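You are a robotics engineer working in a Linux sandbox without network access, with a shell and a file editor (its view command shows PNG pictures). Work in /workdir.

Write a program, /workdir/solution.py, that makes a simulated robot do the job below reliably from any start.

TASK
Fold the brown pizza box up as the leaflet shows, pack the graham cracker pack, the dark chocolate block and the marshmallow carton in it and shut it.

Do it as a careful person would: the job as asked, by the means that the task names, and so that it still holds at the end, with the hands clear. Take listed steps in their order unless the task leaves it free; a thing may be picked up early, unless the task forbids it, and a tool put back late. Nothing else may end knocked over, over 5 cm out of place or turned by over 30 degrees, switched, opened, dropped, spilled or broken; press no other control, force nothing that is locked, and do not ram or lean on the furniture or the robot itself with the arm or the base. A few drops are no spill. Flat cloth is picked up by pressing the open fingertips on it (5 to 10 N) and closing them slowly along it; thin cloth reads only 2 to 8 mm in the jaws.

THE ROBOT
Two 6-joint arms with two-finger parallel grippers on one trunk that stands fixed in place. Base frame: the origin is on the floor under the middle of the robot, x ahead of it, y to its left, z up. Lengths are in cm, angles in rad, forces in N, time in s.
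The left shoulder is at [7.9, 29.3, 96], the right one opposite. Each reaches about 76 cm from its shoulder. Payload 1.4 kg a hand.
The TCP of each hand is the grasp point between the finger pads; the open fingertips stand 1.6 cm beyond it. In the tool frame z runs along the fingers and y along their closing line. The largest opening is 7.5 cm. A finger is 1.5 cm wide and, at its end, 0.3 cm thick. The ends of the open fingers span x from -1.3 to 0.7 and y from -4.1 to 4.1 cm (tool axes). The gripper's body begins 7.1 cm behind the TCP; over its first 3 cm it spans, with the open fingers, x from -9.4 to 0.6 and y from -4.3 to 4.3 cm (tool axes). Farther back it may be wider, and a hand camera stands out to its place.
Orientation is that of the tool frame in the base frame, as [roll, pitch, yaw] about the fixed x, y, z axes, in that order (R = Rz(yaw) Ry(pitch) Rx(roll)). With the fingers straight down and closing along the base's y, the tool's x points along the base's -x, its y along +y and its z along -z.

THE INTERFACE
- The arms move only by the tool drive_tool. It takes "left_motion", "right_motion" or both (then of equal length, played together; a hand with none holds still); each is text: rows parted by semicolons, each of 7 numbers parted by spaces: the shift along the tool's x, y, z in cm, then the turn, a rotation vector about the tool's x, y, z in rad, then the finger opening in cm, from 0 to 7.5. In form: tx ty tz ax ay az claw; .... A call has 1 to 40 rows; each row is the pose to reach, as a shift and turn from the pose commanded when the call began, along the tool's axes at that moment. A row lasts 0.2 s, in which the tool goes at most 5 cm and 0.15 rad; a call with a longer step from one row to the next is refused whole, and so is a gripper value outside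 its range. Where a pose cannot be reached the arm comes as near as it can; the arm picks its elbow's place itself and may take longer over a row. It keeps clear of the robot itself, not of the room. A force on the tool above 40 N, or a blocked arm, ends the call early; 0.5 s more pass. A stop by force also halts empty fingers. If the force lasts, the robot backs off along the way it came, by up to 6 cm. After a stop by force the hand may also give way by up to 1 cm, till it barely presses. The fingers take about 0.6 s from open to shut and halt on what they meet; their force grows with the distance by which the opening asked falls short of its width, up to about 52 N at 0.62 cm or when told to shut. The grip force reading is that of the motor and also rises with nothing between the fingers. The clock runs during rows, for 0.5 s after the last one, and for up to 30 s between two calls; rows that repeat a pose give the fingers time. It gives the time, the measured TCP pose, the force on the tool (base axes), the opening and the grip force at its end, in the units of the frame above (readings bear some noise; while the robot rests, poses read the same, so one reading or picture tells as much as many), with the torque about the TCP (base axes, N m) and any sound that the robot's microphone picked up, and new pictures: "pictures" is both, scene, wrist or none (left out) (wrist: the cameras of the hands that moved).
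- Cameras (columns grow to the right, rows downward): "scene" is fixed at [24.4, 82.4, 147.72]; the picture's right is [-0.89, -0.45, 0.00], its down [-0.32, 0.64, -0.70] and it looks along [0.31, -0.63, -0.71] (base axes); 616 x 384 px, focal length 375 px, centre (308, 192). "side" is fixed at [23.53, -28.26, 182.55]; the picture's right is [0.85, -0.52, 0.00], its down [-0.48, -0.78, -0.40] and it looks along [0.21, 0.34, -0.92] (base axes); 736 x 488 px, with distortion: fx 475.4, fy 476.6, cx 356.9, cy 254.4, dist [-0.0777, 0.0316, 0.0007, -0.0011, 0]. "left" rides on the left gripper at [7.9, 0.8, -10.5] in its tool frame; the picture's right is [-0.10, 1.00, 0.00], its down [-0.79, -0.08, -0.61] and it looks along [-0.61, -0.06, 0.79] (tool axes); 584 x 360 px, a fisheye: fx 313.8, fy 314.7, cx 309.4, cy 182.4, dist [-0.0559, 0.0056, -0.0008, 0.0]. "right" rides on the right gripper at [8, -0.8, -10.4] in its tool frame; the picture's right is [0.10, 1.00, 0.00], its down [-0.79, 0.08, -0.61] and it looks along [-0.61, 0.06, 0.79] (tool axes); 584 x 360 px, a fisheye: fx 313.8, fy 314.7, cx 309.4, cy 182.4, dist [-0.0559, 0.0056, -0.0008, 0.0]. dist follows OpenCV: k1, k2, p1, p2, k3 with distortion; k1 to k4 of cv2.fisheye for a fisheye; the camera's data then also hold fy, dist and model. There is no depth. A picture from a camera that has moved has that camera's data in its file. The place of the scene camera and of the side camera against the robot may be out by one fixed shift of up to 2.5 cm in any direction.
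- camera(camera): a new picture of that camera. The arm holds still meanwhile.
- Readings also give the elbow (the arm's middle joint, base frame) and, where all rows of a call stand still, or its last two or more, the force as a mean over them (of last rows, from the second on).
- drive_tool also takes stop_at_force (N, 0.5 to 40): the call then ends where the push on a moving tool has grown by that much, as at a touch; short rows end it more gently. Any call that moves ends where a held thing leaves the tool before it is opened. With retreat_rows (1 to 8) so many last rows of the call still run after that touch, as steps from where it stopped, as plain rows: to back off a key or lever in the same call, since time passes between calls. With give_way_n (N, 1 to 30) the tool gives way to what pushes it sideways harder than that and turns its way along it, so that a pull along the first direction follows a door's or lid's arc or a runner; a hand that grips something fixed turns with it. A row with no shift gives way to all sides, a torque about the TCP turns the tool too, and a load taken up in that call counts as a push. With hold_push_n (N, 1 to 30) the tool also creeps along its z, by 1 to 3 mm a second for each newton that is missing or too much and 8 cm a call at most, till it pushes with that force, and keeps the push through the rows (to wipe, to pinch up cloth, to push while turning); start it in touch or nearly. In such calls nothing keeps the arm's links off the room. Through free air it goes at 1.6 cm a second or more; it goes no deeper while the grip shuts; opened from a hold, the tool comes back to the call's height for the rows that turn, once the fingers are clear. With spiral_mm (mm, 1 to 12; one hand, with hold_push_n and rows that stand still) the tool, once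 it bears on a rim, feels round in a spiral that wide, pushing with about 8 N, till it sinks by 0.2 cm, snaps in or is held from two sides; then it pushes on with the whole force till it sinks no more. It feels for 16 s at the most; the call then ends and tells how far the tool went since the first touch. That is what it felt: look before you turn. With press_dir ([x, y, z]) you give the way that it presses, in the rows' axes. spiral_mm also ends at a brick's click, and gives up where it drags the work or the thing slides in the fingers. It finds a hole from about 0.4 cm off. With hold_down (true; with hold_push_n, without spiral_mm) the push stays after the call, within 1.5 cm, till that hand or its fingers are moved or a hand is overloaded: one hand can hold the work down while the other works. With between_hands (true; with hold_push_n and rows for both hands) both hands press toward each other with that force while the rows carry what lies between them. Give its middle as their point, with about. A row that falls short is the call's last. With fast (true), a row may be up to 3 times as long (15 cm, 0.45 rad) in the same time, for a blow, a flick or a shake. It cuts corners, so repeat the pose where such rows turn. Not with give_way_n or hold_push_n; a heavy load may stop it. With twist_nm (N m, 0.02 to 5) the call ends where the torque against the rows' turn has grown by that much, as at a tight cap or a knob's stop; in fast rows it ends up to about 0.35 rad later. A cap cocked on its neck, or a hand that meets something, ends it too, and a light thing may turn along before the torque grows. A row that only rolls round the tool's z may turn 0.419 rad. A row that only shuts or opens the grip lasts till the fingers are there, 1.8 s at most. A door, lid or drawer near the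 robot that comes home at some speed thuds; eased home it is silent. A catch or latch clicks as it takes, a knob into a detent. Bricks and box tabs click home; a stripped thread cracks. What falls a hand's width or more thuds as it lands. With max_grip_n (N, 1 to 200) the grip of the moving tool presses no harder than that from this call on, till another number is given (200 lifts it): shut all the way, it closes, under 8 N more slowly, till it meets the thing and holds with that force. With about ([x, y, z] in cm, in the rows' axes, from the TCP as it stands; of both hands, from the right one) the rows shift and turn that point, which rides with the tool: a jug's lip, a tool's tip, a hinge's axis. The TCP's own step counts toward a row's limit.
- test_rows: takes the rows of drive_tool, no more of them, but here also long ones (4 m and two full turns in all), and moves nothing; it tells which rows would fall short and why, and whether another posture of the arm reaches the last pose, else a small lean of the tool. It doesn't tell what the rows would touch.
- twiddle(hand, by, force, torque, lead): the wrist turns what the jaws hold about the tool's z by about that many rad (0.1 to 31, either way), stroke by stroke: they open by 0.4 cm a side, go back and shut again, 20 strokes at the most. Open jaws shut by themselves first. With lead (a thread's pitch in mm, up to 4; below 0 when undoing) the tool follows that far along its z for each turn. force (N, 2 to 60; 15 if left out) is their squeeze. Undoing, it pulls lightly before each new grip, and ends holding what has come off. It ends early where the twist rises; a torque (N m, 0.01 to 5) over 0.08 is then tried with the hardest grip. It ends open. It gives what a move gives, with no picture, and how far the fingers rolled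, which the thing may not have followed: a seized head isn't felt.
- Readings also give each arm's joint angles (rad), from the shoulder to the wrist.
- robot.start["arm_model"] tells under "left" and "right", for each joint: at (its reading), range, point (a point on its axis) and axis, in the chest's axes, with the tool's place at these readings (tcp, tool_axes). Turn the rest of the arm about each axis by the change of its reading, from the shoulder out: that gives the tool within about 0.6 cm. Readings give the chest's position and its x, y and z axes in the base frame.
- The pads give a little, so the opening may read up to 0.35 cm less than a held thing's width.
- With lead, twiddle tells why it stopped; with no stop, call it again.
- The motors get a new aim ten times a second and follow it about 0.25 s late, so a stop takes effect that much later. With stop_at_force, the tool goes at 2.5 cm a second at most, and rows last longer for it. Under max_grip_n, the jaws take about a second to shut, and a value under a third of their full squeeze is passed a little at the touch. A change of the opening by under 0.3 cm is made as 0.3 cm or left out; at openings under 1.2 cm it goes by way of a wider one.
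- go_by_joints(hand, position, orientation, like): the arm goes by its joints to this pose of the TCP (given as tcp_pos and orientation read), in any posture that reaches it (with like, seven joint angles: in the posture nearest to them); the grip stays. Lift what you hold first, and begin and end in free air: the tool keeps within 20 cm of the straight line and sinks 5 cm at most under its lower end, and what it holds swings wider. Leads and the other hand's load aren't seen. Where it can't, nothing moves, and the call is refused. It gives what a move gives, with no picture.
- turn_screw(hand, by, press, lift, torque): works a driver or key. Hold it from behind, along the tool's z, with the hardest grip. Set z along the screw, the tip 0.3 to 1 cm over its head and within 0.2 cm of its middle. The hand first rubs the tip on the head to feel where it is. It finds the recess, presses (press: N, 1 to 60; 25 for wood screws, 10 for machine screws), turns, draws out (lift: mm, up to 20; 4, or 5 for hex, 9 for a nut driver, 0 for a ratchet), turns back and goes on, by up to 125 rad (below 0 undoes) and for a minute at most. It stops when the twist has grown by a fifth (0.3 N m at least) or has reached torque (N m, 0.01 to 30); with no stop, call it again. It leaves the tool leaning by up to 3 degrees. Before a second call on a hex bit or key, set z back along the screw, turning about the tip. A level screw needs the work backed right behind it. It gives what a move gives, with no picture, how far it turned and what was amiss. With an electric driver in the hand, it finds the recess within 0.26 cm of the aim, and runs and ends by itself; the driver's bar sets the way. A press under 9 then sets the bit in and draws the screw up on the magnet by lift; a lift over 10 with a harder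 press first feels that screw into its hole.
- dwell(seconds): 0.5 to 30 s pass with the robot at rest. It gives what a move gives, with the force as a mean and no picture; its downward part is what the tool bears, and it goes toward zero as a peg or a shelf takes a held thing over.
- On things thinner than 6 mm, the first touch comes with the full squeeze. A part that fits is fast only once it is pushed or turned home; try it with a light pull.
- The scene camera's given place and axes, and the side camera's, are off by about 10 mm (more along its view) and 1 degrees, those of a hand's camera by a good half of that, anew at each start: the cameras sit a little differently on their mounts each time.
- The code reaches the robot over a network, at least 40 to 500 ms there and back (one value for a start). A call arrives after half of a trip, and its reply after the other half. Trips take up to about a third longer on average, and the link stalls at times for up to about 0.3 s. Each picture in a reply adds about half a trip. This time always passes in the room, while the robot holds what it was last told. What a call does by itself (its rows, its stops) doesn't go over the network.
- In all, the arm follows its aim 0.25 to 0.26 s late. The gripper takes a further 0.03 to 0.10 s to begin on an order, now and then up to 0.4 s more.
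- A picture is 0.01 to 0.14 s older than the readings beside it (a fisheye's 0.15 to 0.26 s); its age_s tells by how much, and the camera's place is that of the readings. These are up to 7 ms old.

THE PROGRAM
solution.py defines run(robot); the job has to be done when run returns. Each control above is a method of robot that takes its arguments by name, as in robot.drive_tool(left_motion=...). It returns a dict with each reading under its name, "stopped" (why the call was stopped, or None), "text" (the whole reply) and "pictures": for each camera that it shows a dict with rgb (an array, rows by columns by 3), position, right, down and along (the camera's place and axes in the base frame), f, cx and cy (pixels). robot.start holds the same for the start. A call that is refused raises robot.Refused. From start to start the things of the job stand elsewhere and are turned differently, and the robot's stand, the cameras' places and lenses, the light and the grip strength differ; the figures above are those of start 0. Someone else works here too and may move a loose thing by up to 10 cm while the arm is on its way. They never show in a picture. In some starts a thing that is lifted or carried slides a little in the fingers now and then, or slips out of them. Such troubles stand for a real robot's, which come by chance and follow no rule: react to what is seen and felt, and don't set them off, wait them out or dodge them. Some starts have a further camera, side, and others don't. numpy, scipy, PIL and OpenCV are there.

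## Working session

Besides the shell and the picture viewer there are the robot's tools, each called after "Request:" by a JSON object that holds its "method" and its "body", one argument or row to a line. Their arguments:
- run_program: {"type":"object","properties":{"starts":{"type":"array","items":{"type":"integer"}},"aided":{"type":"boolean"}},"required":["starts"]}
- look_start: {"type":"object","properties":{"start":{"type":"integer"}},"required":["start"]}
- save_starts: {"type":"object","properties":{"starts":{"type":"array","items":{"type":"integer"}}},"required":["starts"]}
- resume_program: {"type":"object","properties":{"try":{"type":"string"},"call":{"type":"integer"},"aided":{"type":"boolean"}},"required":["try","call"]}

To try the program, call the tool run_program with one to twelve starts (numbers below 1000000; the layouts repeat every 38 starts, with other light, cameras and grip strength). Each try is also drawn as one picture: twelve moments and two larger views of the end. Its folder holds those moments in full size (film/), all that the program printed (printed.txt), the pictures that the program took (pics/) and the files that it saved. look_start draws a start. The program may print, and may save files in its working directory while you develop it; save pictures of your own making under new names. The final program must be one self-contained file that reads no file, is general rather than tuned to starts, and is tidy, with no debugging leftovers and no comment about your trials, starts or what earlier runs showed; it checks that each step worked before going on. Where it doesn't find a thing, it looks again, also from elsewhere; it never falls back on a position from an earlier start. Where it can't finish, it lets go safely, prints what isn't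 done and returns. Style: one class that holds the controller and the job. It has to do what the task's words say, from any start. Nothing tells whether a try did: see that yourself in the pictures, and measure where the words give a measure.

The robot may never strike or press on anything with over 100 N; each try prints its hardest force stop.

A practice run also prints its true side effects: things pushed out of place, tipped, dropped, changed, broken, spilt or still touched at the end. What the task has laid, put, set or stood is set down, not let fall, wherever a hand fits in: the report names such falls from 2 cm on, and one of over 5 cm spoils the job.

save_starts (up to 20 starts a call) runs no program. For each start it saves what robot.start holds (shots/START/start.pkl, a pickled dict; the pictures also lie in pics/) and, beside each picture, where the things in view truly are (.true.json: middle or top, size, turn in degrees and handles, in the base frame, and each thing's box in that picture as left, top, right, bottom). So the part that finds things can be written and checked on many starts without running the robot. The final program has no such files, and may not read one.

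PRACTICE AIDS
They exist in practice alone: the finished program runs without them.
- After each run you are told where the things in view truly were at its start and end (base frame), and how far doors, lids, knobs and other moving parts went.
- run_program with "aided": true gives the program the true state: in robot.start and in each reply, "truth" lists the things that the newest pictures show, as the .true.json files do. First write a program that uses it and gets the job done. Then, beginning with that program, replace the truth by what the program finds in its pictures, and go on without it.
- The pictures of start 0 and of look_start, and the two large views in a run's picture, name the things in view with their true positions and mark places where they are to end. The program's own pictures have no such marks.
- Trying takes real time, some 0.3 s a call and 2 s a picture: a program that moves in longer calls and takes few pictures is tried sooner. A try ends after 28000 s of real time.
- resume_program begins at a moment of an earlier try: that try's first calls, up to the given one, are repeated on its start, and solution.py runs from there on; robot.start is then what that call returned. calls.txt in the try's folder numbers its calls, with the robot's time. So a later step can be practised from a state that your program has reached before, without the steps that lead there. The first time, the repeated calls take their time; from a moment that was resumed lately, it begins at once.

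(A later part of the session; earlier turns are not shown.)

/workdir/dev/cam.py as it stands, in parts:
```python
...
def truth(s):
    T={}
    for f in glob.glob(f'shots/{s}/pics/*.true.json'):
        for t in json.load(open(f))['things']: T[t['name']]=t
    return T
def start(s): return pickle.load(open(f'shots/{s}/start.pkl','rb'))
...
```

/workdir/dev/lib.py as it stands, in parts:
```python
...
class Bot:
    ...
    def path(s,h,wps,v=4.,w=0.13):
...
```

```bash
cd /workdir; cat dev/vis.py; cat dev/cam.py; cat dev/exp.py; cat dev/last.sh; cat solution.py
```

```text
from lib import *
from cam import project
from scipy.optimize import least_squares
from scipy.ndimage import map_coordinates
HALF=.15
def mir(P): return [(-x,y) for x,y in P][::-1]
def flipy(P): return [(x,-y) for x,y in P][::-1]
SIDE=[(8.65,-8.82),(14.15,-8.82),(14.15,8.82),(8.65,8.82)]
EAR=[(8.95,8.82),(14.0,8.82),(14.0,12.9),(13.1,14.7),(8.95,14.7)]
WING=[(8.17,15.3),(9.3,15.75),(10.9,17.1),(12.2,18.9),(12.95,20.6),(12.95,29.7),(8.17,31.4)]
PANELS={
 'base':(None,(0,0),(1,0),[(-8.65,-9.15),(8.65,-9.15),(8.65,9.15),(-8.65,9.15)]),
 'ls':('base',(-8.65,0),(0,1),mir(SIDE)),'rs':('base',(8.65,0),(0,-1),SIDE),
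 'lfe':('ls',(0,-8.82),(-1,0),mir(flipy(EAR))),'rfe':('rs',(0,-8.82),(-1,0),flipy(EAR)),
 'lbe':('ls',(0,8.82),(1,0),mir(EAR)),'rbe':('rs',(0,8.82),(1,0),EAR),
 'fw':('base',(0,-9.15),(-1,0),[(-8.75,-14.66),(8.75,-14.66),(8.75,-9.15),(-8.75,-9.15)]),
 'wt':('fw',(0,-14.66),(-1,0),[(-8.3,-15.34),(8.3,-15.34),(8.3,-14.66),(-8.3,-14.66)]),
 'iw':('wt',(0,-15.34),(-1,0),[(-8.2,-20.75),(8.2,-20.75),(8.3,-15.34),(-8.3,-15.34)]),
 'bw':('base',(0,9.16),(1,0),[(-8.75,9.16),(8.75,9.16),(8.75,14.67),(-8.75,14.67)]),
 'l':('bw',(0,14.67),(1,0),[(-8.3,14.67),(8.3,14.67),(8.3,32.0),(-8.3,32.0)]),
 'llw':('l',(-8.17,0),(0,1),mir(WING)),'rlw':('l',(8.17,0),(0,-1),WING),
 'lf':('l',(0,32.0),(1,0),[(-7.7,32.0),(7.7,32.0),(6.6,36.8),(-6.6,36.8)])}
def frames(ang):
    F={}
    for n,(par,pv,ax,_) in PANELS.items():
        if par is None: F[n]=(np.eye(3),np.array([0,0,HALF]));continue
        R=rv(np.r_[ax,0]*np.radians(ang.get(n,0)));p=np.r_[pv,0.];R0,t0=F[par]
        F[n]=(R0@R,t0+R0@(p-R@p))
    return F
def samples(step=.5):
    S=[]
    for n,(_,_,_,poly) in PANELS.items():
        P=np.array(poly,float)
        for k,(a,b) in enumerate(zip(P,np.roll(P,-1,0))):
            L=np.linalg.norm(b-a);d=(b-a)/L;m=max(1,int(L/step))
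            for t in (np.arange(m)+.5)/m: S.append((n,k,*(a+(b-a)*t),d[1],-d[0]))
    return S
S=samples();SN=np.array([s[0] for s in S]);SK=np.array([s[1] for s in S]);SP=np.array([s[2:4] for s in S]);SO=np.array([s[4:6] for s in S])
def inside(poly,Q,m=0.):
    P=np.array(poly,float);D=np.roll(P,-1,0)-P;N=np.c_[D[:,1],-D[:,0]];N/=np.linalg.norm(N,axis=1)[:,None]
    return (Q@N.T-(P*N).sum(1)).max(-1)<m
FREE=~np.any([inside(p[3],SP+.6*SO,.1) for p in PANELS.values()],0)
def moved(cam,x,about=None):
    R=rv(x[3:6]);c=dict(cam);p=np.asarray(cam['position'])
    c['position']=p+x[:3] if about is None else about+R@(p-about)+x[:3]
    for k in('right','down','along'): c[k]=R@cam[k]
    return c
def feats(rgb):
    f=cv2.GaussianBlur(rgb.astype(np.float32),(0,0),.7)
    return np.log(f[...,0]+12),(f[...,0]-f[...,2])/(f.sum(-1)+20)
def fit_flat(cam,c,Rb,widths=(45,30,16,8,4,3),verbose=False):
    L,C=feats(cam['rgb']);H,Wd=L.shape
    P=c+np.c_[SP[FREE],np.full(FREE.sum(),.3)]@Rb.T;O=np.c_[SO[FREE],np.zeros(FREE.sum())]@Rb.T
    T=np.cross([0,0,1.],O);x=np.zeros(6);about=np.asarray(cam['position'])+cam['along']*14
    for w in widths:
        cm=moved(cam,x,about);uv=project(cm,P);t=project(cm,P+.05*T)-uv;t/=np.linalg.norm(t,axis=1)[:,None]
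        n=np.c_[t[:,1],-t[:,0]];n*=np.sign(((project(cm,P+.05*O)-uv)*n).sum(1))[:,None]
        s=np.arange(-w-5,w+5.01,.5);G=uv[:,None]+s[None,:,None]*n[:,None]
        sm=lambda I:np.mean([map_coordinates(I,[G[...,1]+k*t[:,1:2],G[...,0]+k*t[:,0:1]],order=1,cval=np.nan) for k in(-1.5,0,1.5)],0)
        l,ch=sm(L),sm(C);i=np.arange(10,len(s)-10)
        g=np.nan_to_num((l[:,i-2]-l[:,i+2])*(ch[:,i-6]>.07)*(ch[:,i+10]<-.03)*(ch[:,i-10]>.07))
        k=g.argmax(1).clip(1,len(i)-2);r=np.arange(len(k));a,b_,c_=g[r,k-1],g[r,k],g[r,k+1]
        ok=(b_>.1)&(a>0)&(c_>0)&((P-cm['position'])@cm['along']>3)
        off=s[i][k]+.25*np.clip((a-c_)/np.minimum(a-2*b_+c_,-1e-6),-1,1)
        tgt=uv+off[:,None]*n
        f=lambda x:np.r_[((project(moved(cam,x,about),P[ok])-tgt[ok])*n[ok]).sum(1)/max(.5,w/8),x[:3]/2,x[3:]/.1]
        sol=least_squares(f,x,loss='cauchy',x_scale=[1,1,1,.05,.05,.05]);x=sol.x
    res=np.full(len(P),np.nan);res[ok]=sol.fun[:-6]*.5
    return moved(cam,x,about),res,tgt,np.linalg.inv(sol.jac.T@sol.jac)
def apexes(cam,guess,r=34):
    f=cv2.GaussianBlur(cam['rgb'].astype(np.float32),(0,0),.6).max(-1);out=[]
    for u,v in guess.astype(int):
        w=f[v-r:v+r+14,u-r:u+r];w=cv2.resize(w,None,fx=4,fy=4,interpolation=cv2.INTER_CUBIC)
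        th,_=cv2.threshold(w.clip(0,255).astype(np.uint8),0,255,cv2.THRESH_OTSU)
        n,lab,st,_=cv2.connectedComponentsWithStats((w<th).astype(np.uint8))
        k=[i for i in range(1,n) if st[i,1]+st[i,3]==w.shape[0] and st[i,1]>4]
        if not k: out.append([np.nan]*2);continue
        m=lab==max(k,key=lambda i:st[i,4]);top=np.argmax(m.sum(1)>=8)
        out.append([u-r+(np.nonzero(m[top+6])[0].mean()+.5)/4-.5,v-r+(top+.5)/4-.5])
    return np.array(out)
def overlay(cam,c,Rb,ang,sc=1,col=(255,0,0),im=None):
    if im is None: im=cv2.resize(cam['rgb'],None,fx=sc,fy=sc,interpolation=cv2.INTER_CUBIC)
    F=frames(ang)
    for n in PANELS:
        R,t=F[n];P=c+(np.c_[SP[SN==n],np.zeros((SN==n).sum())]@R.T+t)@Rb.T
        P=P[(P-cam['position'])@cam['along']>1]
        for u in project(cam,P)*sc+(sc-1)/2:
            if np.abs(u).max()<1e4: cv2.circle(im,tuple(np.round(u).astype(int)),1 if sc>1 else 0,col,-1)
    return im
def edges(ang,eye):
    F=frames(ang);P=np.zeros((len(SN),3));O=P.copy();T=P.copy()
    for n,(R,t) in F.items():
        m=SN==n;side=np.sign((eye-(R@np.r_[SP[m].mean(0),0]+t))@R[:,2])
        P[m]=np.c_[SP[m],np.full(m.sum(),side*HALF)]@R.T+t;O[m]=SO[m]@R[:,:2].T;T[m]=np.cross(R[:,2],O[m])
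    vis=np.ones(len(P),bool)
    for n,(R,t) in F.items():
        a=(eye-t)@R;b=(P-t)@R;s=a[2]/(a[2]-b[:,2]+1e-9);Q=a[:2]+s[:,None]*(b[:,:2]-a[:2])
        vis&=~((SN!=n)&(s>0)&(s<.99)&inside(PANELS[n][3],Q,.1))
    return P,O,T,vis
def fit_cam(cam,c,Rb,ang,widths=(30,16,8,4,3),prior=(1,.03)):
    L,C=feats(cam['rgb']);x=np.zeros(6);about=np.asarray(cam['position'])+cam['along']*14
    P,O,T,vis=edges(ang,(cam['position']-c)@Rb);P=c+P[vis]@Rb.T;O=O[vis]@Rb.T;T=T[vis]@Rb.T
    for w in widths:
        cm=moved(cam,x,about);uv=project(cm,P);t=project(cm,P+.05*T)-uv;t/=np.linalg.norm(t,axis=1)[:,None]
        n=np.c_[t[:,1],-t[:,0]];n*=np.sign(((project(cm,P+.05*O)-uv)*n).sum(1))[:,None]
        s=np.arange(-w-5,w+5.01,.5);G=uv[:,None]+s[None,:,None]*n[:,None]
        sm=lambda I:np.mean([map_coordinates(I,[G[...,1]+k*t[:,1:2],G[...,0]+k*t[:,0:1]],order=1,cval=np.nan) for k in(-1.5,0,1.5)],0)
        l,ch=sm(L),sm(C);i=np.arange(10,len(s)-10)
        g=np.nan_to_num((l[:,i-2]-l[:,i+2])*(ch[:,i-6]>.07)*(ch[:,i+10]<-.03)*(ch[:,i-10]>.07))
        k=g.argmax(1).clip(1,len(i)-2);r=np.arange(len(k));a,b_,c_=g[r,k-1],g[r,k],g[r,k+1]
        ok=(b_>.1)&(a>0)&(c_>0)&((P-cm['position'])@cm['along']>3)&FREE[vis]
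        off=s[i][k]+.25*np.clip((a-c_)/np.minimum(a-2*b_+c_,-1e-6),-1,1)
        tgt=uv+off[:,None]*n
        f=lambda x:np.r_[((project(moved(cam,x,about),P[ok])-tgt[ok])*n[ok]).sum(1)/max(1.,w/4),x[:3]/prior[0],x[3:]/prior[1]]
        sol=least_squares(f,x,loss='cauchy',x_scale=[1,1,1,.05,.05,.05]);x=sol.x
    return moved(cam,x,about),ok.sum(),np.median(np.abs(sol.fun))
import json,pickle,glob,numpy as np,cv2
def project(cam,P):
    P=np.asarray(P,float)-np.asarray(cam['position'])
    x=P@np.asarray(cam['right']);y=P@np.asarray(cam['down']);z=P@np.asarray(cam['along'])
    f=cam['f'];fy=cam.get('fy',f);m=cam.get('model')
    if m=='fisheye':
        r=np.hypot(x,y)+1e-12;t=np.arctan2(r,z);k=cam['dist']
        td=t*(1+k[0]*t**2+k[1]*t**4+k[2]*t**6+k[3]*t**8)
        u=x/r*td;v=y/r*td
    else:
        u=x/z;v=y/z
        if m is not None:
            k1,k2,p1,p2,k3=cam['dist'];r2=u*u+v*v;g=1+k1*r2+k2*r2**2+k3*r2**3
            u,v=u*g+2*p1*u*v+p2*(r2+2*u*u),v*g+p1*(r2+2*v*v)+2*p2*u*v
    return np.stack([cam['cx']+f*u,cam['cy']+fy*v],-1)
def truth(s):
    T={}
    for f in glob.glob(f'shots/{s}/pics/*.true.json'):
        for t in json.load(open(f))['things']: T[t['name']]=t
    return T
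def start(s): return pickle.load(open(f'shots/{s}/start.pkl','rb'))
def rectify(cam,c,a,xr,yr,res,z=74.3):
    X,Y=np.meshgrid(np.arange(xr[0],xr[1],res),np.arange(yr[0],yr[1],res),indexing='ij')
    P=np.stack([c[0]+np.cos(a)*X-np.sin(a)*Y,c[1]+np.sin(a)*X+np.cos(a)*Y,np.full_like(X,z)],-1)
    uv=project(cam,P).astype(np.float32)
    return cv2.remap(cam['rgb'],uv[...,0],uv[...,1],cv2.INTER_CUBIC)
from vis import *
AB=lambda n:''.join(w[0] for w in n.split())
O=np.array([6,0,96.])
class X(Bot):
    """experiments on start 37 in the box's true frame; poses are those of a point on the fingertips"""
    def __init__(s,robot):
        tolog();Bot.__init__(s,robot);st=pickle.load(open('/workdir/dev/cal37.pkl','rb'))[1]
        s.A={h:Arm(st['arm_model'][h]) for h in('left','right')};s.n=0;s.x=pickle.load(open('/workdir/dev/x37.pkl','rb'));s.dz={'left':0,'right':0}
        s.look('side');s.look('scene');s.sync()
    def sync(s): s.c,s.Rb=s.box()
    def angles(s): return {AB(n):t['now'] for n,t in s.T.items() if 'now' in t}
    def true(s,h):
        x=s.x[h];p,R,_,_=s.A[h].fk(s.q(h)+x[:6]);B=rv(x[15:18]);return B@(p-O)+O+x[12:15]-[0,0,s.dz[h]],B@R
    def snap(s,h):
        cam=s.look(h);c,Rb=s.box();p,R=s.pose(h);pt,Rt=s.true(h);x=s.x[h];cm=dict(cam)
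        cm['position']=pt+Rt@(R.T@(cam['position']-p)+x[6:9])
        for k in('right','down','along'): cm[k]=Rt@rv(x[9:12])@R.T@cam[k]
        s.n+=1;cv2.imwrite('o%02d.png'%s.n,overlay(cm,c,Rb,s.angles())[...,::-1])
    def shot(s,c='side',r=110):
        cam=s.look(c);u,v=project(cam,s.box()[0]+[0,0,4]).astype(int);im=np.pad(cam['rgb'],((200,200),(200,200),(0,0)))
        w=int(r*584/360);s.n+=1;cv2.imwrite('o%02d.png'%s.n,cv2.resize(im[v+200-r:v+200+r,u+200-w:u+200+w],(584,360),interpolation=cv2.INTER_CUBIC)[...,::-1])
    def read(s,h,tip,R,y=0,x=-.05,F=None,M=(0,0,0)):
        R=s.Rb@R;p=tcp_for(s.c+s.Rb@np.array(tip,float),R,y,x)+[0,0,s.dz[h]];X=s.x[h];B=rv(X[15:18])
        q,e=s.A[h].ik(B.T@(p-O-X[12:15])+O,B.T@R,s.q(h)+X[:6],margin=-.5)
        q=q-X[:6];A=s.A[h]
        if e>.1 or (q<A.rng[:,0]).any() or (q>A.rng[:,1]).any(): print('!! reach',h,tip,e,q)
        if F is not None:
            pp,RR,P,Ax=A.fk(q);t=pp+RR@[x,y,1.6]
            q=q+(np.cross(Ax,t-P)@(s.Rb@F)/100+Ax@(s.Rb@M))/np.array([80,80,80,10,10,10])
        return A.fk(q)[:2]
    def tip(s,h,y=0,x=-.05):
        p,R=s.true(h);return (p+R@[x,y,1.6]-s.c)@s.Rb
    def wp(s,h,tip,R,g,y=0,x=-.05,F=None,M=(0,0,0)): return (*s.read(h,tip,R,y,x,F,M),g)
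    def mv(s,h,tips,R,g,y=0,x=-.05,quiet=False,F=None,M=(0,0,0),**kw):
        tips=np.atleast_2d(tips)
        r=s.go(h,*[s.wp(h,t,R,g,y,x,F,M) for t in tips],**kw)
        if not quiet: s.rep(h,tips[-1],y,x)
        return r
    def rep(s,h,want='',y=0,x=-.05):
        t=s.T['brown pizza box'];now={x['name'].replace('brown pizza box ','') for x in s.last.get('truth') or []}
        print(h[0],'t%.0f'%s.last['time_s'],np.round(want,1) if not isinstance(want,str) else want,'at',s.tip(h,y,x),'F',*np.round(s.last[h+'_wrist_force']).astype(int),'g',s.last[h+'_finger_gap'],s.last[h+'_gripper_force'],'|',*t['centre'],t['yaw'],t['tilt'],' '.join(f"{AB(n)}={x['now']:.0f}" for n,x in sorted(s.T.items()) if 'now' in x and n in now and abs(x['now'])>.5))
    def drag(s,h,c,yaw,at=(0,0),R=DOWN):
        s.sync();s.mv(h,[(*at,8),(*at,1)],R,7,quiet=True,max_grip_n=200);s.mv(h,(*at,.1),R,7,F=(0,0,-6),quiet=True)
        for k in range(2):
            s.sync();d=s.Rb.T@(np.r_[c,74]-s.c);dy=yaw-s.T['brown pizza box']['yaw'];s.c,s.Rb=np.r_[c,74.],Rz(yaw)
            s.mv(h,(*at,.1),R,7,F=np.r_[3*d[:2]/max(1,np.linalg.norm(d)),-6],M=(0,0,np.clip(dy*.1,-.3,.3)),v=1.5,w=.05)
        s.sync();s.mv(h,[(*at,1),(*at,8)],R,7)
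def lean(deg,az,yaw):
    """hand leans by deg toward azimuth az; yaw = azimuth of the camera"""
    a=np.radians(az);return rv(np.radians(deg)*np.array([-np.sin(a),np.cos(a),0]))@Rz(yaw-180)@DOWN
d=$(ls -d /workdir/runs/* | tail -1); cut -c1-${1:-190} $d/log.txt; tail -5 $d/printed.txt
import sys
sys.path.insert(0,'/workdir/dev')
from exp import *
def run(robot):
    b=X(robot);h='left'
    b.mv(h,(-12,1,9),Ry(-35)@Rz(-90)@DOWN,0,quiet=True)
    b.mv('right',[(3,-4,1),(3,-4,9),(0,-25,14)],Rx(25)@Rz(90)@DOWN,0,quiet=True)
    b.drag(h,(37,14),5,R=lean(10,180,180))
    Rr=lean(35,-120,-30)
    b.mv('right',[(-1,-25,14),(-1,-2,8),(-1,-2,1.5)],Rr,0,quiet=True)
    b.mv('right',(-1,-2,.2),Rr,0,v=1,F=(0,0,-22))
    R=lean(0,0,120)
    b.mv(h,[(12,3,9),(15.5,3,3),(15.5,3,.5)],R,0,quiet=True)
    b.mv(h,(15.2,3,-.1),R,0,F=(0,0,-4))
    b.mv(h,(14.6,3,-.1),R,0,F=(-5,0,-2),v=.5)
    def to(t,r,f,P):
        a=np.radians(t);n=np.array([-np.sin(a),0,np.cos(a)]);u=np.array([np.cos(a),0,np.sin(a)])
        b.mv(h,np.array([8.65,3,.15])+r*u+[.5,0,-.2],R,0,F=f*n-P*u,v=.5)
    for t,r,f,P in((0,5.5,0,9),(5,5.5,3,9),(10,5.5,3,9),(20,5.5,3,8),(30,5.5,3.5,7),(45,5.3,4,5),(60,4.8,4,3),(80,4.2,5,1),(100,4,6,0),(120,4,7,0),(135,4,8,0),(110,4,3,0),(90,4,1,0),(70,4,0,0),(55,4,0,0)):
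        to(t,r,f,P)
        if t in(0,30,135): b.shot()
    b.shot()
```

```bash
cd /workdir; ls start0/pics shots/0 shots/0/pics pics view | head -80; cat dev/t12.py; cat dev/mont.py; cat shots/0/pics/000_scene.true.json | head -c 3500
```

```text
pics:

shots/0:
pics
start.pkl

shots/0/pics:
000_left.json
000_left.png
000_left.true.json
000_right.json
000_right.png
000_right.true.json
000_scene.json
000_scene.png
000_scene.true.json
000_side.json
000_side.png
000_side.true.json

start0/pics:
000_left.json
000_left.png
000_right.json
000_right.png
000_scene.json
000_scene.png
000_side.json
000_side.png

view:
a.png
b.png
blank.png
import sys; sys.path.insert(0,'dev')
from exp0 import *
import glob
data,st=pickle.load(open('dev/cal37.pkl','rb'))
out,st2=pickle.load(open('runs/012_start37/out.pkl','rb'))
print('rgb' in data[0]['cam'])
t=st2['truth'][0];c=np.array([*t['centre'][:2],74.]);Rb=Rz(t['yaw'])
P0=c+np.c_[SP[FREE],np.full(FREE.sum(),.3)]@Rb.T;O0=np.c_[SO[FREE],np.zeros(FREE.sum())]@Rb.T;T0=np.cross([0,0,1.],O0)
def measure(cam,w):
    L,C=feats(cam['rgb']);P,O,T=P0,O0,T0
    uv=project(cam,P);t=project(cam,P+.05*T)-uv;t/=np.linalg.norm(t,axis=1)[:,None]
    n=np.c_[t[:,1],-t[:,0]];n*=np.sign(((project(cam,P+.05*O)-uv)*n).sum(1))[:,None]
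    s=np.arange(-w-5,w+5.01,.5);G=uv[:,None]+s[None,:,None]*n[:,None]
    sm=lambda I:np.mean([map_coordinates(I,[G[...,1]+k*t[:,1:2],G[...,0]+k*t[:,0:1]],order=1,cval=np.nan) for k in(-1.5,0,1.5)],0)
    l,ch=sm(L),sm(C);i=np.arange(10,len(s)-10)
    g=np.nan_to_num((l[:,i-2]-l[:,i+2])*(ch[:,i-6]>.07)*(ch[:,i+10]<-.03)*(ch[:,i-10]>.07))
    k=g.argmax(1).clip(1,len(i)-2);r=np.arange(len(k));a,b_,c_=g[r,k-1],g[r,k],g[r,k+1]
    ok=(b_>.1)&(a>0)&(c_>0)&((P-cam['position'])@cam['along']>3)&(((cam['position']-P)*O).sum(1)<0)
    off=s[i][k]+.25*np.clip((a-c_)/np.minimum(a-2*b_+c_,-1e-6),-1,1)
    return P[ok],(uv+off[:,None]*n)[ok],n[ok]
def grav(A,q):
    p,R,P,Ax=A.fk(q);ms=[(1.3,(P[1]+P[2])/2,2),(.9,(P[2]+P[3])/2,3),(.4,P[3],3),(.4,P[4],5),(.8,p+R@[-4,0,-12],6)]
    return np.array([sum(np.cross(x-P[j],[0,0,-m*.098])@Ax[j] for m,x,k in ms if j<k) for j in range(6)])
CAL={}
for h in('left','right'):
  A=Arm(st['arm_model'][h]);D=[d for d in data if d['h']==h]+([o for o in out][::2] if h=='left' else [])
  qm=np.mean([d['q'] for d in D],0)
  for d in D: d['G']=grav(A,d['q']);d['fk']=A.fk(d['q'])
  def camof(d,x):
    q=d['q'];dq=x[:6]+x[18:24]*d['G']+x[24:30]*(q-qm)+x[30:36]*(q-qm)**2
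    p0,R0,_,_=d['fk'];p1,R1,_,_=A.fk(q+dq);cam=d['cam'];p,R=d['pose'];dR=R1@R0.T;Rt=dR@R;pt=p+p1-p0
    cm=dict(cam);cm['position']=rv(x[15:18])@(pt+Rt@(R.T@(cam['position']-p)+x[6:9])-[6,0,96])+[6,0,96]+x[12:15]
    for k in('right','down','along'): cm[k]=rv(x[15:18])@Rt@rv(x[9:12])@R.T@cam[k]
    return cm
  def sig(level): return np.r_[[.05]*6,[1]*3,[.02]*3,[1 if level>0 else 1e-4]*3,[.02 if level>1 else 1e-6]*3,[.01 if level>2 else 1e-6]*6,[.05 if level>3 else 1e-6]*6,[.05 if level>4 else 1e-6]*6]
  x=np.zeros(36);G=[d for d in D if 'cm' in d and d['n']>90 and d['mad']<.3]
  f=lambda x:np.r_[np.concatenate([np.r_[camof(d,x)['position']-d['cm']['position'],20*(camof(d,x)['along']-d['cm']['along']),20*(camof(d,x)['right']-d['cm']['right'])] for d in G])/.3,x/sig(1)]
  x=least_squares(f,x,x_scale=sig(1),loss='soft_l1').x
  AP=[d for d in D if 'ap' in d and np.isfinite(d['ap']).all()]
  def apres(x):
    r=[]
    for d in AP:
      p,R=d['pose'];cam=d['cam'];cm=dict(cam);cm['position']=R.T@(cam['position']-p)+x[6:9]
      for k in('right','down','along'): cm[k]=rv(x[9:12])@R.T@cam[k]
      r.append((project(cm,[[.7,-d['g']/2-.15,1.6],[.7,d['g']/2+.15,1.6]])-d['ap']).ravel())
    return np.array(r)
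  for level,w in((1,16),(3,8),(2,6),(2,4)):
    M=[measure(camof(d,x),w) for d in D];S=sig(level)
    f=lambda z:np.r_[np.concatenate([((project(camof(d,z*S),m[0])-m[1])*m[2]).sum(1) for d,m in zip(D,M)])/4.,apres(z*S).ravel()/3,z]
    sol=least_squares(f,np.clip(x/S,-3,3),loss='soft_l1',max_nfev=8);x=sol.x*S;r=4*sol.fun[:-36-4*len(AP)]
    print(h,level,len(r),'rms %.2f mad %.2f'%(r.std(),np.median(np.abs(r))*1.48),'dq',np.degrees(x[:6]),'m',x[6:9],np.degrees(x[9:12]),'b',x[12:15],np.degrees(x[15:18]),'sag',np.degrees(x[18:24]),'lin',x[24:30]*100,x[30:36]*100,flush=True)
  print(np.c_[[d['g'] for d in AP],apres(x)][:8]);CAL[h]=x
pickle.dump(CAL,open('dev/x37.pkl','wb'))
import sys
from PIL import Image, ImageDraw
def mont(files,cols,out,scale=1.0,labels=None):
    ims=[Image.open(f).convert('RGB') for f in files]
    w=int(max(i.width for i in ims)*scale);h=int(max(i.height for i in ims)*scale)
    rows=(len(ims)+cols-1)//cols
    M=Image.new('RGB',(w*cols,h*rows))
    for k,i in enumerate(ims):
        i=i.resize((int(i.width*scale),int(i.height*scale)),Image.LANCZOS)
        d=ImageDraw.Draw(i); d.text((3,3),labels[k] if labels else files[k][-28:],fill=(255,255,0))
        M.paste(i,((k%cols)*w,(k//cols)*h))
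    M.save(out)
if __name__=='__main__':
    mont(sys.argv[4:],int(sys.argv[2]),sys.argv[1],float(sys.argv[3]))
{"time_s": 0.0, "things": [{"name": "brown pizza box", "centre": [53.1, 22.7, 74.1], "size": [17.3, 18.3, 0.3], "yaw": 26.0, "tilt": 0, "foot_top_z": [74.0, 74.3], "box": [272, 186, 343, 238]}, {"name": "graham cracker pack", "centre": [43.5, -20.8, 75.1], "size": [12.5, 5.4, 2.2], "yaw": 113.0, "tilt": 0, "foot_top_z": [74.0, 76.2]}, {"name": "brown pizza box inside", "top": [53.0, 22.9, 74.3], "size": [14.6, 14.6], "yaw": 26.0}, {"name": "dark chocolate block", "centre": [57.6, -28.4, 74.8], "size": [11.0, 3.8, 1.7], "yaw": 78.0, "tilt": 0, "foot_top_z": [74.0, 75.7], "box": [346, 104, 356, 118]}, {"name": "marshmallow carton", "centre": [62.4, -11.9, 75.3], "size": [12.0, 3.8, 2.6], "yaw": -113.0, "tilt": 0, "foot_top_z": [74.0, 76.6], "box": [311, 116, 345, 141]}, {"name": "brown pizza box left side", "centre": [42.8, 17.8, 74.1], "moves": "turns", "axis": [-0.44, 0.9, 0.0], "pivot": [45.3, 19.0, 74.1], "now": -0.0, "shut_open": [90.0, 0.0], "box": [338, 186, 364, 237]}, {"name": "brown pizza box left back ear", "centre": [37.7, 28.3, 74.1], "handles": [[37.7, 30.9, 74.1]], "moves": "turns", "axis": [0.9, 0.44, 0.0], "pivot": [38.9, 25.7, 74.1], "now": 0.0, "shut_open": [90.0, 0.0], "box": [344, 236, 365, 257]}, {"name": "brown pizza box left front ear", "centre": [48.0, 7.2, 74.1], "handles": [[49.9, 5.6, 74.1]], "moves": "turns", "axis": [-0.9, -0.44, 0.0], "pivot": [46.6, 9.8, 74.1], "now": -0.0, "shut_open": [90.0, 0.0], "box": [338, 172, 357, 186]}, {"name": "brown pizza box back wall", "centre": [47.9, 33.5, 74.1], "moves": "turns", "axis": [0.9, 0.44, 0.0], "pivot": [49.1, 31.0, 74.1], "now": -0.0, "shut_open": [90.0, 0.0], "box": [271, 237, 344, 257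]}, {"name": "brown pizza box front wall", "centre": [58.3, 12.0, 74.1], "moves": "turns", "axis": [-0.9, -0.44, 0.0], "pivot": [57.1, 14.5, 74.1], "now": -0.0, "shut_open": [90.0, 0.0], "box": [276, 172, 339, 186]}, {"name": "brown pizza box left lid wing", "centre": [33.5, 39.5, 74.1], "handles": [[31.3, 39.9, 74.1]], "moves": "turns", "axis": [-0.44, 0.9, 0.0], "pivot": [35.6, 40.2, 74.1], "now": 0.0, "shut_open": [90.0, 0.0], "box": [342, 258, 369, 323]}, {"name": "brown pizza box wall top", "centre": [59.7, 9.2, 74.1], "moves": "turns", "axis": [-0.9, -0.44, 0.0], "pivot": [59.5, 9.5, 74.1], "now": -0.0, "shut_open": [90.0, 0.0], "box": [279, 171, 336, 173]}, {"name": "brown pizza box inner wall", "centre": [61.0, 6.5, 74.1], "handles": [[61.8, 4.8, 74.1]], "moves": "turns", "axis": [-0.9, -0.44, 0.0], "pivot": [59.8, 8.9, 74.1], "now": -0.0, "shut_open": [90.0, 0.0], "box": [279, 158, 336, 171]}, {"name": "brown pizza box lid", "centre": [42.9, 43.7, 74.1], "moves": "turns", "axis": [0.9, 0.44, 0.0], "pivot": [46.7, 35.9, 74.1], "now": 0.0, "shut_open": [90.0, 0.0], "box": [267, 256, 348, 327]}, {"name": "brown pizza box right side", "centre": [63.4, 27.7, 74.1], "moves": "turns", "axis": [0.44, -0.9, 0.0], "pivot": [60.9, 26.5, 74.1], "now": -0.0, "shut_open": [90.0, 0.0], "box": [250, 186, 277, 237]}, {"name": "brown pizza box right back ear", "centre": [58.2, 38.3, 74.1], "handles": [[56.9, 40.1, 74.1]], "moves": "turns", "axis": [0.9, 0.44, 0.0], "pivot": [59.6, 35.7, 74.1], "now": 0.0, "shut_open": [90.0, 0.0], "box": [249, 236, 271, 257]}]}
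```

View /workdir/start0/pics/000_scene.png

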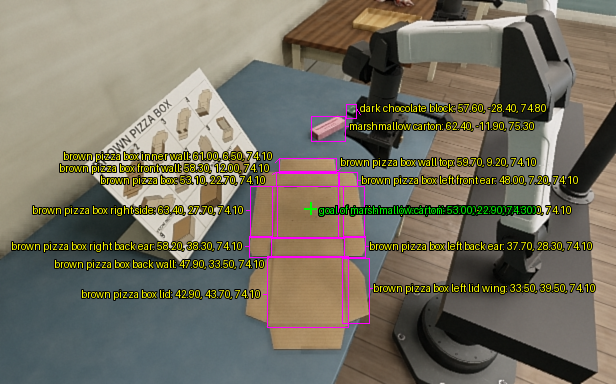

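```bash
cd /workdir; cat dev/t14.py; python3 - <<'E'
import sys; sys.path.insert(0,'dev')
from cam import *
import numpy as np
for s in range(38):
    T=truth(s);b=T['brown pizza box']
    lf=[t for n,t in T.items() if 'leaf' in n]
    print(s,b['centre'][:2],b['yaw'],'|',*[(*np.round(T[n]['centre'][:2]).astype(int).tolist(),int(T[n]['yaw'])) if n in T else None for n in('graham cracker pack','dark chocolate block','marshmallow carton')],'|',[(l['centre'],l.get('yaw')) for l in lf][:1], 'side' in start(s)['pictures'])
print(lf)
E
cat runs/019_start37/calls.txt | tail -3; ls runs
```

```text
import sys; sys.path.insert(0,'dev')
from vis import *
from cam import *
ims=[];rows=[]
for s in range(38):
    T=truth(s);st=start(s);b=T['brown pizza box'];c=np.array(b['centre'][:2]);a=np.radians(b['yaw']);R=Rz(b['yaw'])[:2,:2]
    res=.5;blue=0;seen=0
    for n in('scene','side'):
        im=rectify(st['pictures'][n],[0,0],0,(0,100),(-70,90),res,74.).astype(float);ch=(im[...,0]-im[...,2])/(im.sum(-1)+20)
        blue=blue+((ch<-.05)&(im[...,2]>im[...,1]*.97)&(im.sum(-1)>120))
    m=cv2.morphologyEx((blue>0).astype(np.uint8),cv2.MORPH_OPEN,np.ones((5,5)));n_,lab,stt,_=cv2.connectedComponentsWithStats(m)
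    m=np.isin(lab,[i for i in range(1,n_) if stt[i,4]>600]);P=np.argwhere(m)*res+[0,-70]
    box=cv2.approxPolyDP(cv2.convexHull(P.astype(np.float32)),1.5,True)[:,0]
    im=np.full((200,300,3),255,np.uint8);px=lambda Q:np.round(np.c_[170-2*Q[:,1],190-2*Q[:,0]]).astype(np.int32)
    u=px(P);u=u[(u>=0).all(1)&(u[:,0]<300)&(u[:,1]<200)];im[u[:,1],u[:,0]]=(255,220,200);cv2.polylines(im,[px(box)],True,(255,0,0))
    for p in PANELS.values(): cv2.polylines(im,[px(np.array(p[3])@R.T+c)],True,(30,90,160))
    for n,t in T.items():
        if n.split()[0] in('graham','dark','marshmallow','leaflet'):
            Q=np.array([[1,1],[1,-1],[-1,-1],[-1,1]])*np.array(t['size'][:2])/2@Rz(t['yaw'])[:2,:2].T+t['centre'][:2];cv2.polylines(im,[px(Q)],True,(0,140,0))
    for y in(30,-30): cv2.circle(im,tuple(px(np.array([[6,y]]))[0]),100,(0,0,255));cv2.circle(im,tuple(px(np.array([[6,y]]))[0]),3,(0,0,255))
    cv2.putText(im,str(s),(3,14),0,.5,(0,0,0));ims.append(im)
    E=[(box[i],box[(i+1)%len(box)]) for i in range(len(box))];e=min([e for e in E if (e[0][1]-c[1])*(e[1][1]-c[1])<=0],key=lambda e:(e[0]+e[1])[0]);d=e[1]-e[0];d/=np.linalg.norm(d)*np.sign(d[1]);nn=np.array([d[1],-d[0]])
    it=[((np.array(T[n]['centre'][:2])-c)@R).round() for n in('graham cracker pack','dark chocolate block','marshmallow carton')]
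    print(s,c,b['yaw'],'edge yaw %.0f dist0 %.0f box-edge %.0f'%(np.degrees(np.arctan2(nn[1],nn[0])),e[0]@nn,(c-e[0])@nn),'x at y=5: %.0f'%((e[0]@nn-5*nn[1])/nn[0]))
ims+=[ims[0]*0]*2
M=np.vstack([np.hstack(ims[i:i+5]) for i in range(0,40,5)]);cv2.imwrite('view/a.png',cv2.resize(M,None,fx=.75,fy=.75,interpolation=cv2.INTER_AREA))
0 [53.1, 22.7] 26.0 | (44, -21, 113) (58, -28, 78) (62, -12, -113) | [] True
1 [33.6, 8.8] 9.0 | (26, -24, -106) (38, -27, -130) (52, -23, 39) | [] True
2 [38.1, 19.2] 5.0 | (30, -14, -160) (50, -20, -37) (48, -10, -175) | [] True
3 [50.6, 20.5] 10.0 | (32, -5, 108) (44, -13, 1) (60, -6, 179) | [] True
4 [51.6, 10.8] 21.0 | (43, -15, -99) (55, -20, 65) (68, -28, 10) | [] True
5 [47.6, 19.4] -14.0 | (41, -7, -100) (66, -16, 9) (50, -20, -70) | [] True
6 [41.0, 12.8] 8.0 | (42, -28, -85) (60, -26, -166) (63, -3, 165) | [] True
7 [30.1, 7.0] 30.0 | (25, -21, 174) (38, -36, 140) (49, -14, -168) | [] True
8 [41.4, 16.9] -6.0 | (37, -22, -169) (32, -5, -16) (55, -7, -25) | [] True
9 [48.0, 15.6] 26.0 | (39, -14, -52) (56, -15, -68) (68, -16, 46) | [] True
10 [45.4, 19.4] 31.0 | (43, -26, 112) (34, -4, -98) (56, -7, 16) | [] True
11 [31.2, 13.9] 6.0 | (32, -19, -74) (40, -19, -89) (50, -17, -40) | [] True
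12 [51.1, 20.5] 26.0 | (32, -17, 109) (46, -12, 77) (67, -13, -132) | [] True
13 [41.4, 13.8] -13.0 | (34, -40, 64) (34, -23, -170) (52, -24, -173) | [] True
14 [52.0, 26.2] 34.0 | (31, 1, -96) (54, -6, 25) (41, -16, -163) | [] True
15 [53.4, 18.1] 16.0 | (38, -9, 148) (70, -15, -95) (54, -12, -136) | [] True
16 [45.3, 21.1] -3.0 | (37, -28, 131) (43, -13, 150) (54, -14, -93) | [] True
17 [37.2, 10.2] -15.0 | (60, -14, -80) (39, -29, -132) (53, -33, 52) | [] True
18 [50.2, 12.5] -29.0 | (34, -27, -74) (46, -25, 84) (64, -14, 106) | [] True
19 [47.8, 17.1] 24.0 | (33, -25, 113) (43, -18, -101) (55, -18, 49) | [] True
20 [44.6, 21.5] -8.0 | (38, -23, 115) (45, -9, 124) (62, -17, 24) | [] True
21 [44.5, 26.5] 14.0 | (46, -21, 113) (28, -8, 27) (50, -6, 11) | [] True
22 [37.7, 25.7] -26.0 | (31, -7, -60) (63, -6, -90) (43, -14, 104) | [] True
23 [40.5, 22.9] -9.0 | (42, -12, -128) (30, -4, 67) (57, -25, -33) | [([69.3, 23.3, 87.3], -92.0)] True
24 [46.1, 24.6] 33.0 | (45, -7, 73) (64, 0, -40) (65, -13, -174) | [] True
25 [41.4, 19.2] 31.0 | (29, -17, 88) (52, -19, -150) (38, -15, 105) | [] True
26 [46.1, 12.2] -8.0 | (33, -23, 39) (45, -21, 72) (58, -15, -89) | [] True
27 [47.5, 2.0] 3.0 | (48, -32, 151) (71, -25, -174) (61, -21, -103) | [] True
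28 [34.9, -3.3] 11.0 | (30, -33, -115) (53, -18, -128) (49, -39, 76) | [] True
29 [38.7, 9.6] -11.0 | (29, -22, 36) (41, -26, -94) (56, -19, 156) | [] True
30 [41.2, 12.8] 21.0 | (35, -22, -32) (65, -23, 163) (61, -8, -40) | [] True
31 [31.0, 19.7] 21.0 | (22, -2, -34) (38, -7, -97) (47, -10, -93) | [] True
32 [31.4, 16.7] -1.0 | (24, -27, 149) (35, -21, -96) (49, -14, 2) | [] True
33 [41.4, 27.1] -13.0 | (38, -24, 129) (40, -4, 125) (65, -17, 64) | [] True
34 [35.8, 21.2] -23.0 | (26, -5, -73) (37, -14, 78) (54, -18, 31) | [] True
35 [42.3, 20.1] -1.0 | (44, -22, 87) (68, -4, -36) (57, -17, 66) | [] True
36 [49.0, 10.1] 21.0 | (39, -21, 156) (46, -35, -49) (70, -5, -126) | [] True
37 [46.6, 2.2] 2.0 | (22, -27, -92) (41, -22, -162) (41, -37, -142) | [] True
[]
147 285.7 s drive_tool
148 296.4 s dwell
149 296.7 s camera
003_start20
004_start20
005_start20
006_start37
007_start37
008_start37
009_start37
010_start37
011_start37
012_start37
013_start37
014_start37
015_start37
016_start37
017_start37
018_start37
019_start37
020_start37
```

```bash
cd /workdir; python3 dev/t14.py > /tmp/t14.txt; awk '{print $1,$NF}' /tmp/t14.txt | tr '\n' ';'; python3 - <<'E'
import sys; sys.path.insert(0,'dev')
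from cam import *
print([t for n,t in truth(23).items() if 'leaf' in n])
print(start(37)['text'][:1500])
E
```

```text
0 32;1 16;2 14;3 25;4 48;5 37;6 26;7 14;8 21;9 30;10 25;11 20;12 23;13 15;14 26;15 30;16 26;17 25;18 27;19 25;20 26;21 17;22 17;23 21;24 29;25 19;26 15;27 29;28 20;29 20;30 25;31 13;32 9;33 25;34 15;35 23;36 29;37 18;[{'name': 'leaflet', 'centre': [69.3, 23.3, 87.3], 'size': [42.0, 19.3, 26.5], 'yaw': -92.0, 'tilt': 0, 'foot_top_z': [74.0, 100.5], 'box': [232, 202, 536, 415]}]
time_s: 0.0
left_tcp_pos: [27.17, -0.97, 95.82]
left_orientation: [-3.14, 0.007, 3.138]
left_wrist_force: [-0.2, 1.0, -1.5]
left_moment: [-0.02, -0.03, -0.03]
left_finger_gap: 7.5
left_gripper_force: 0.1
left_joint angles: [0.883, 0.506, 0.0, 1.272, 1.358, 1.574, 0.88]
left_elbow: [15.39, 18.6, 119.09]
right_tcp_pos: [30.07, -32.94, 95.26]
right_orientation: [3.138, 0.003, -3.138]
right_wrist_force: [0.2, -0.4, 0.6]
right_moment: [-0.04, 0.03, 0.02]
right_finger_gap: 7.5
right_gripper_force: 0.1
right_joint angles: [-0.105, 0.058, 0.0, 1.874, 1.206, 1.567, -0.108]
right_elbow: [9.51, -30.4, 122.4]
chest position: [0.0, 0.0, 96.02]
chest axes: [[1.0, 0.0, 0.0], [0.0, 1.0, 0.0], [0.0, 0.0, 1.0]]
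```

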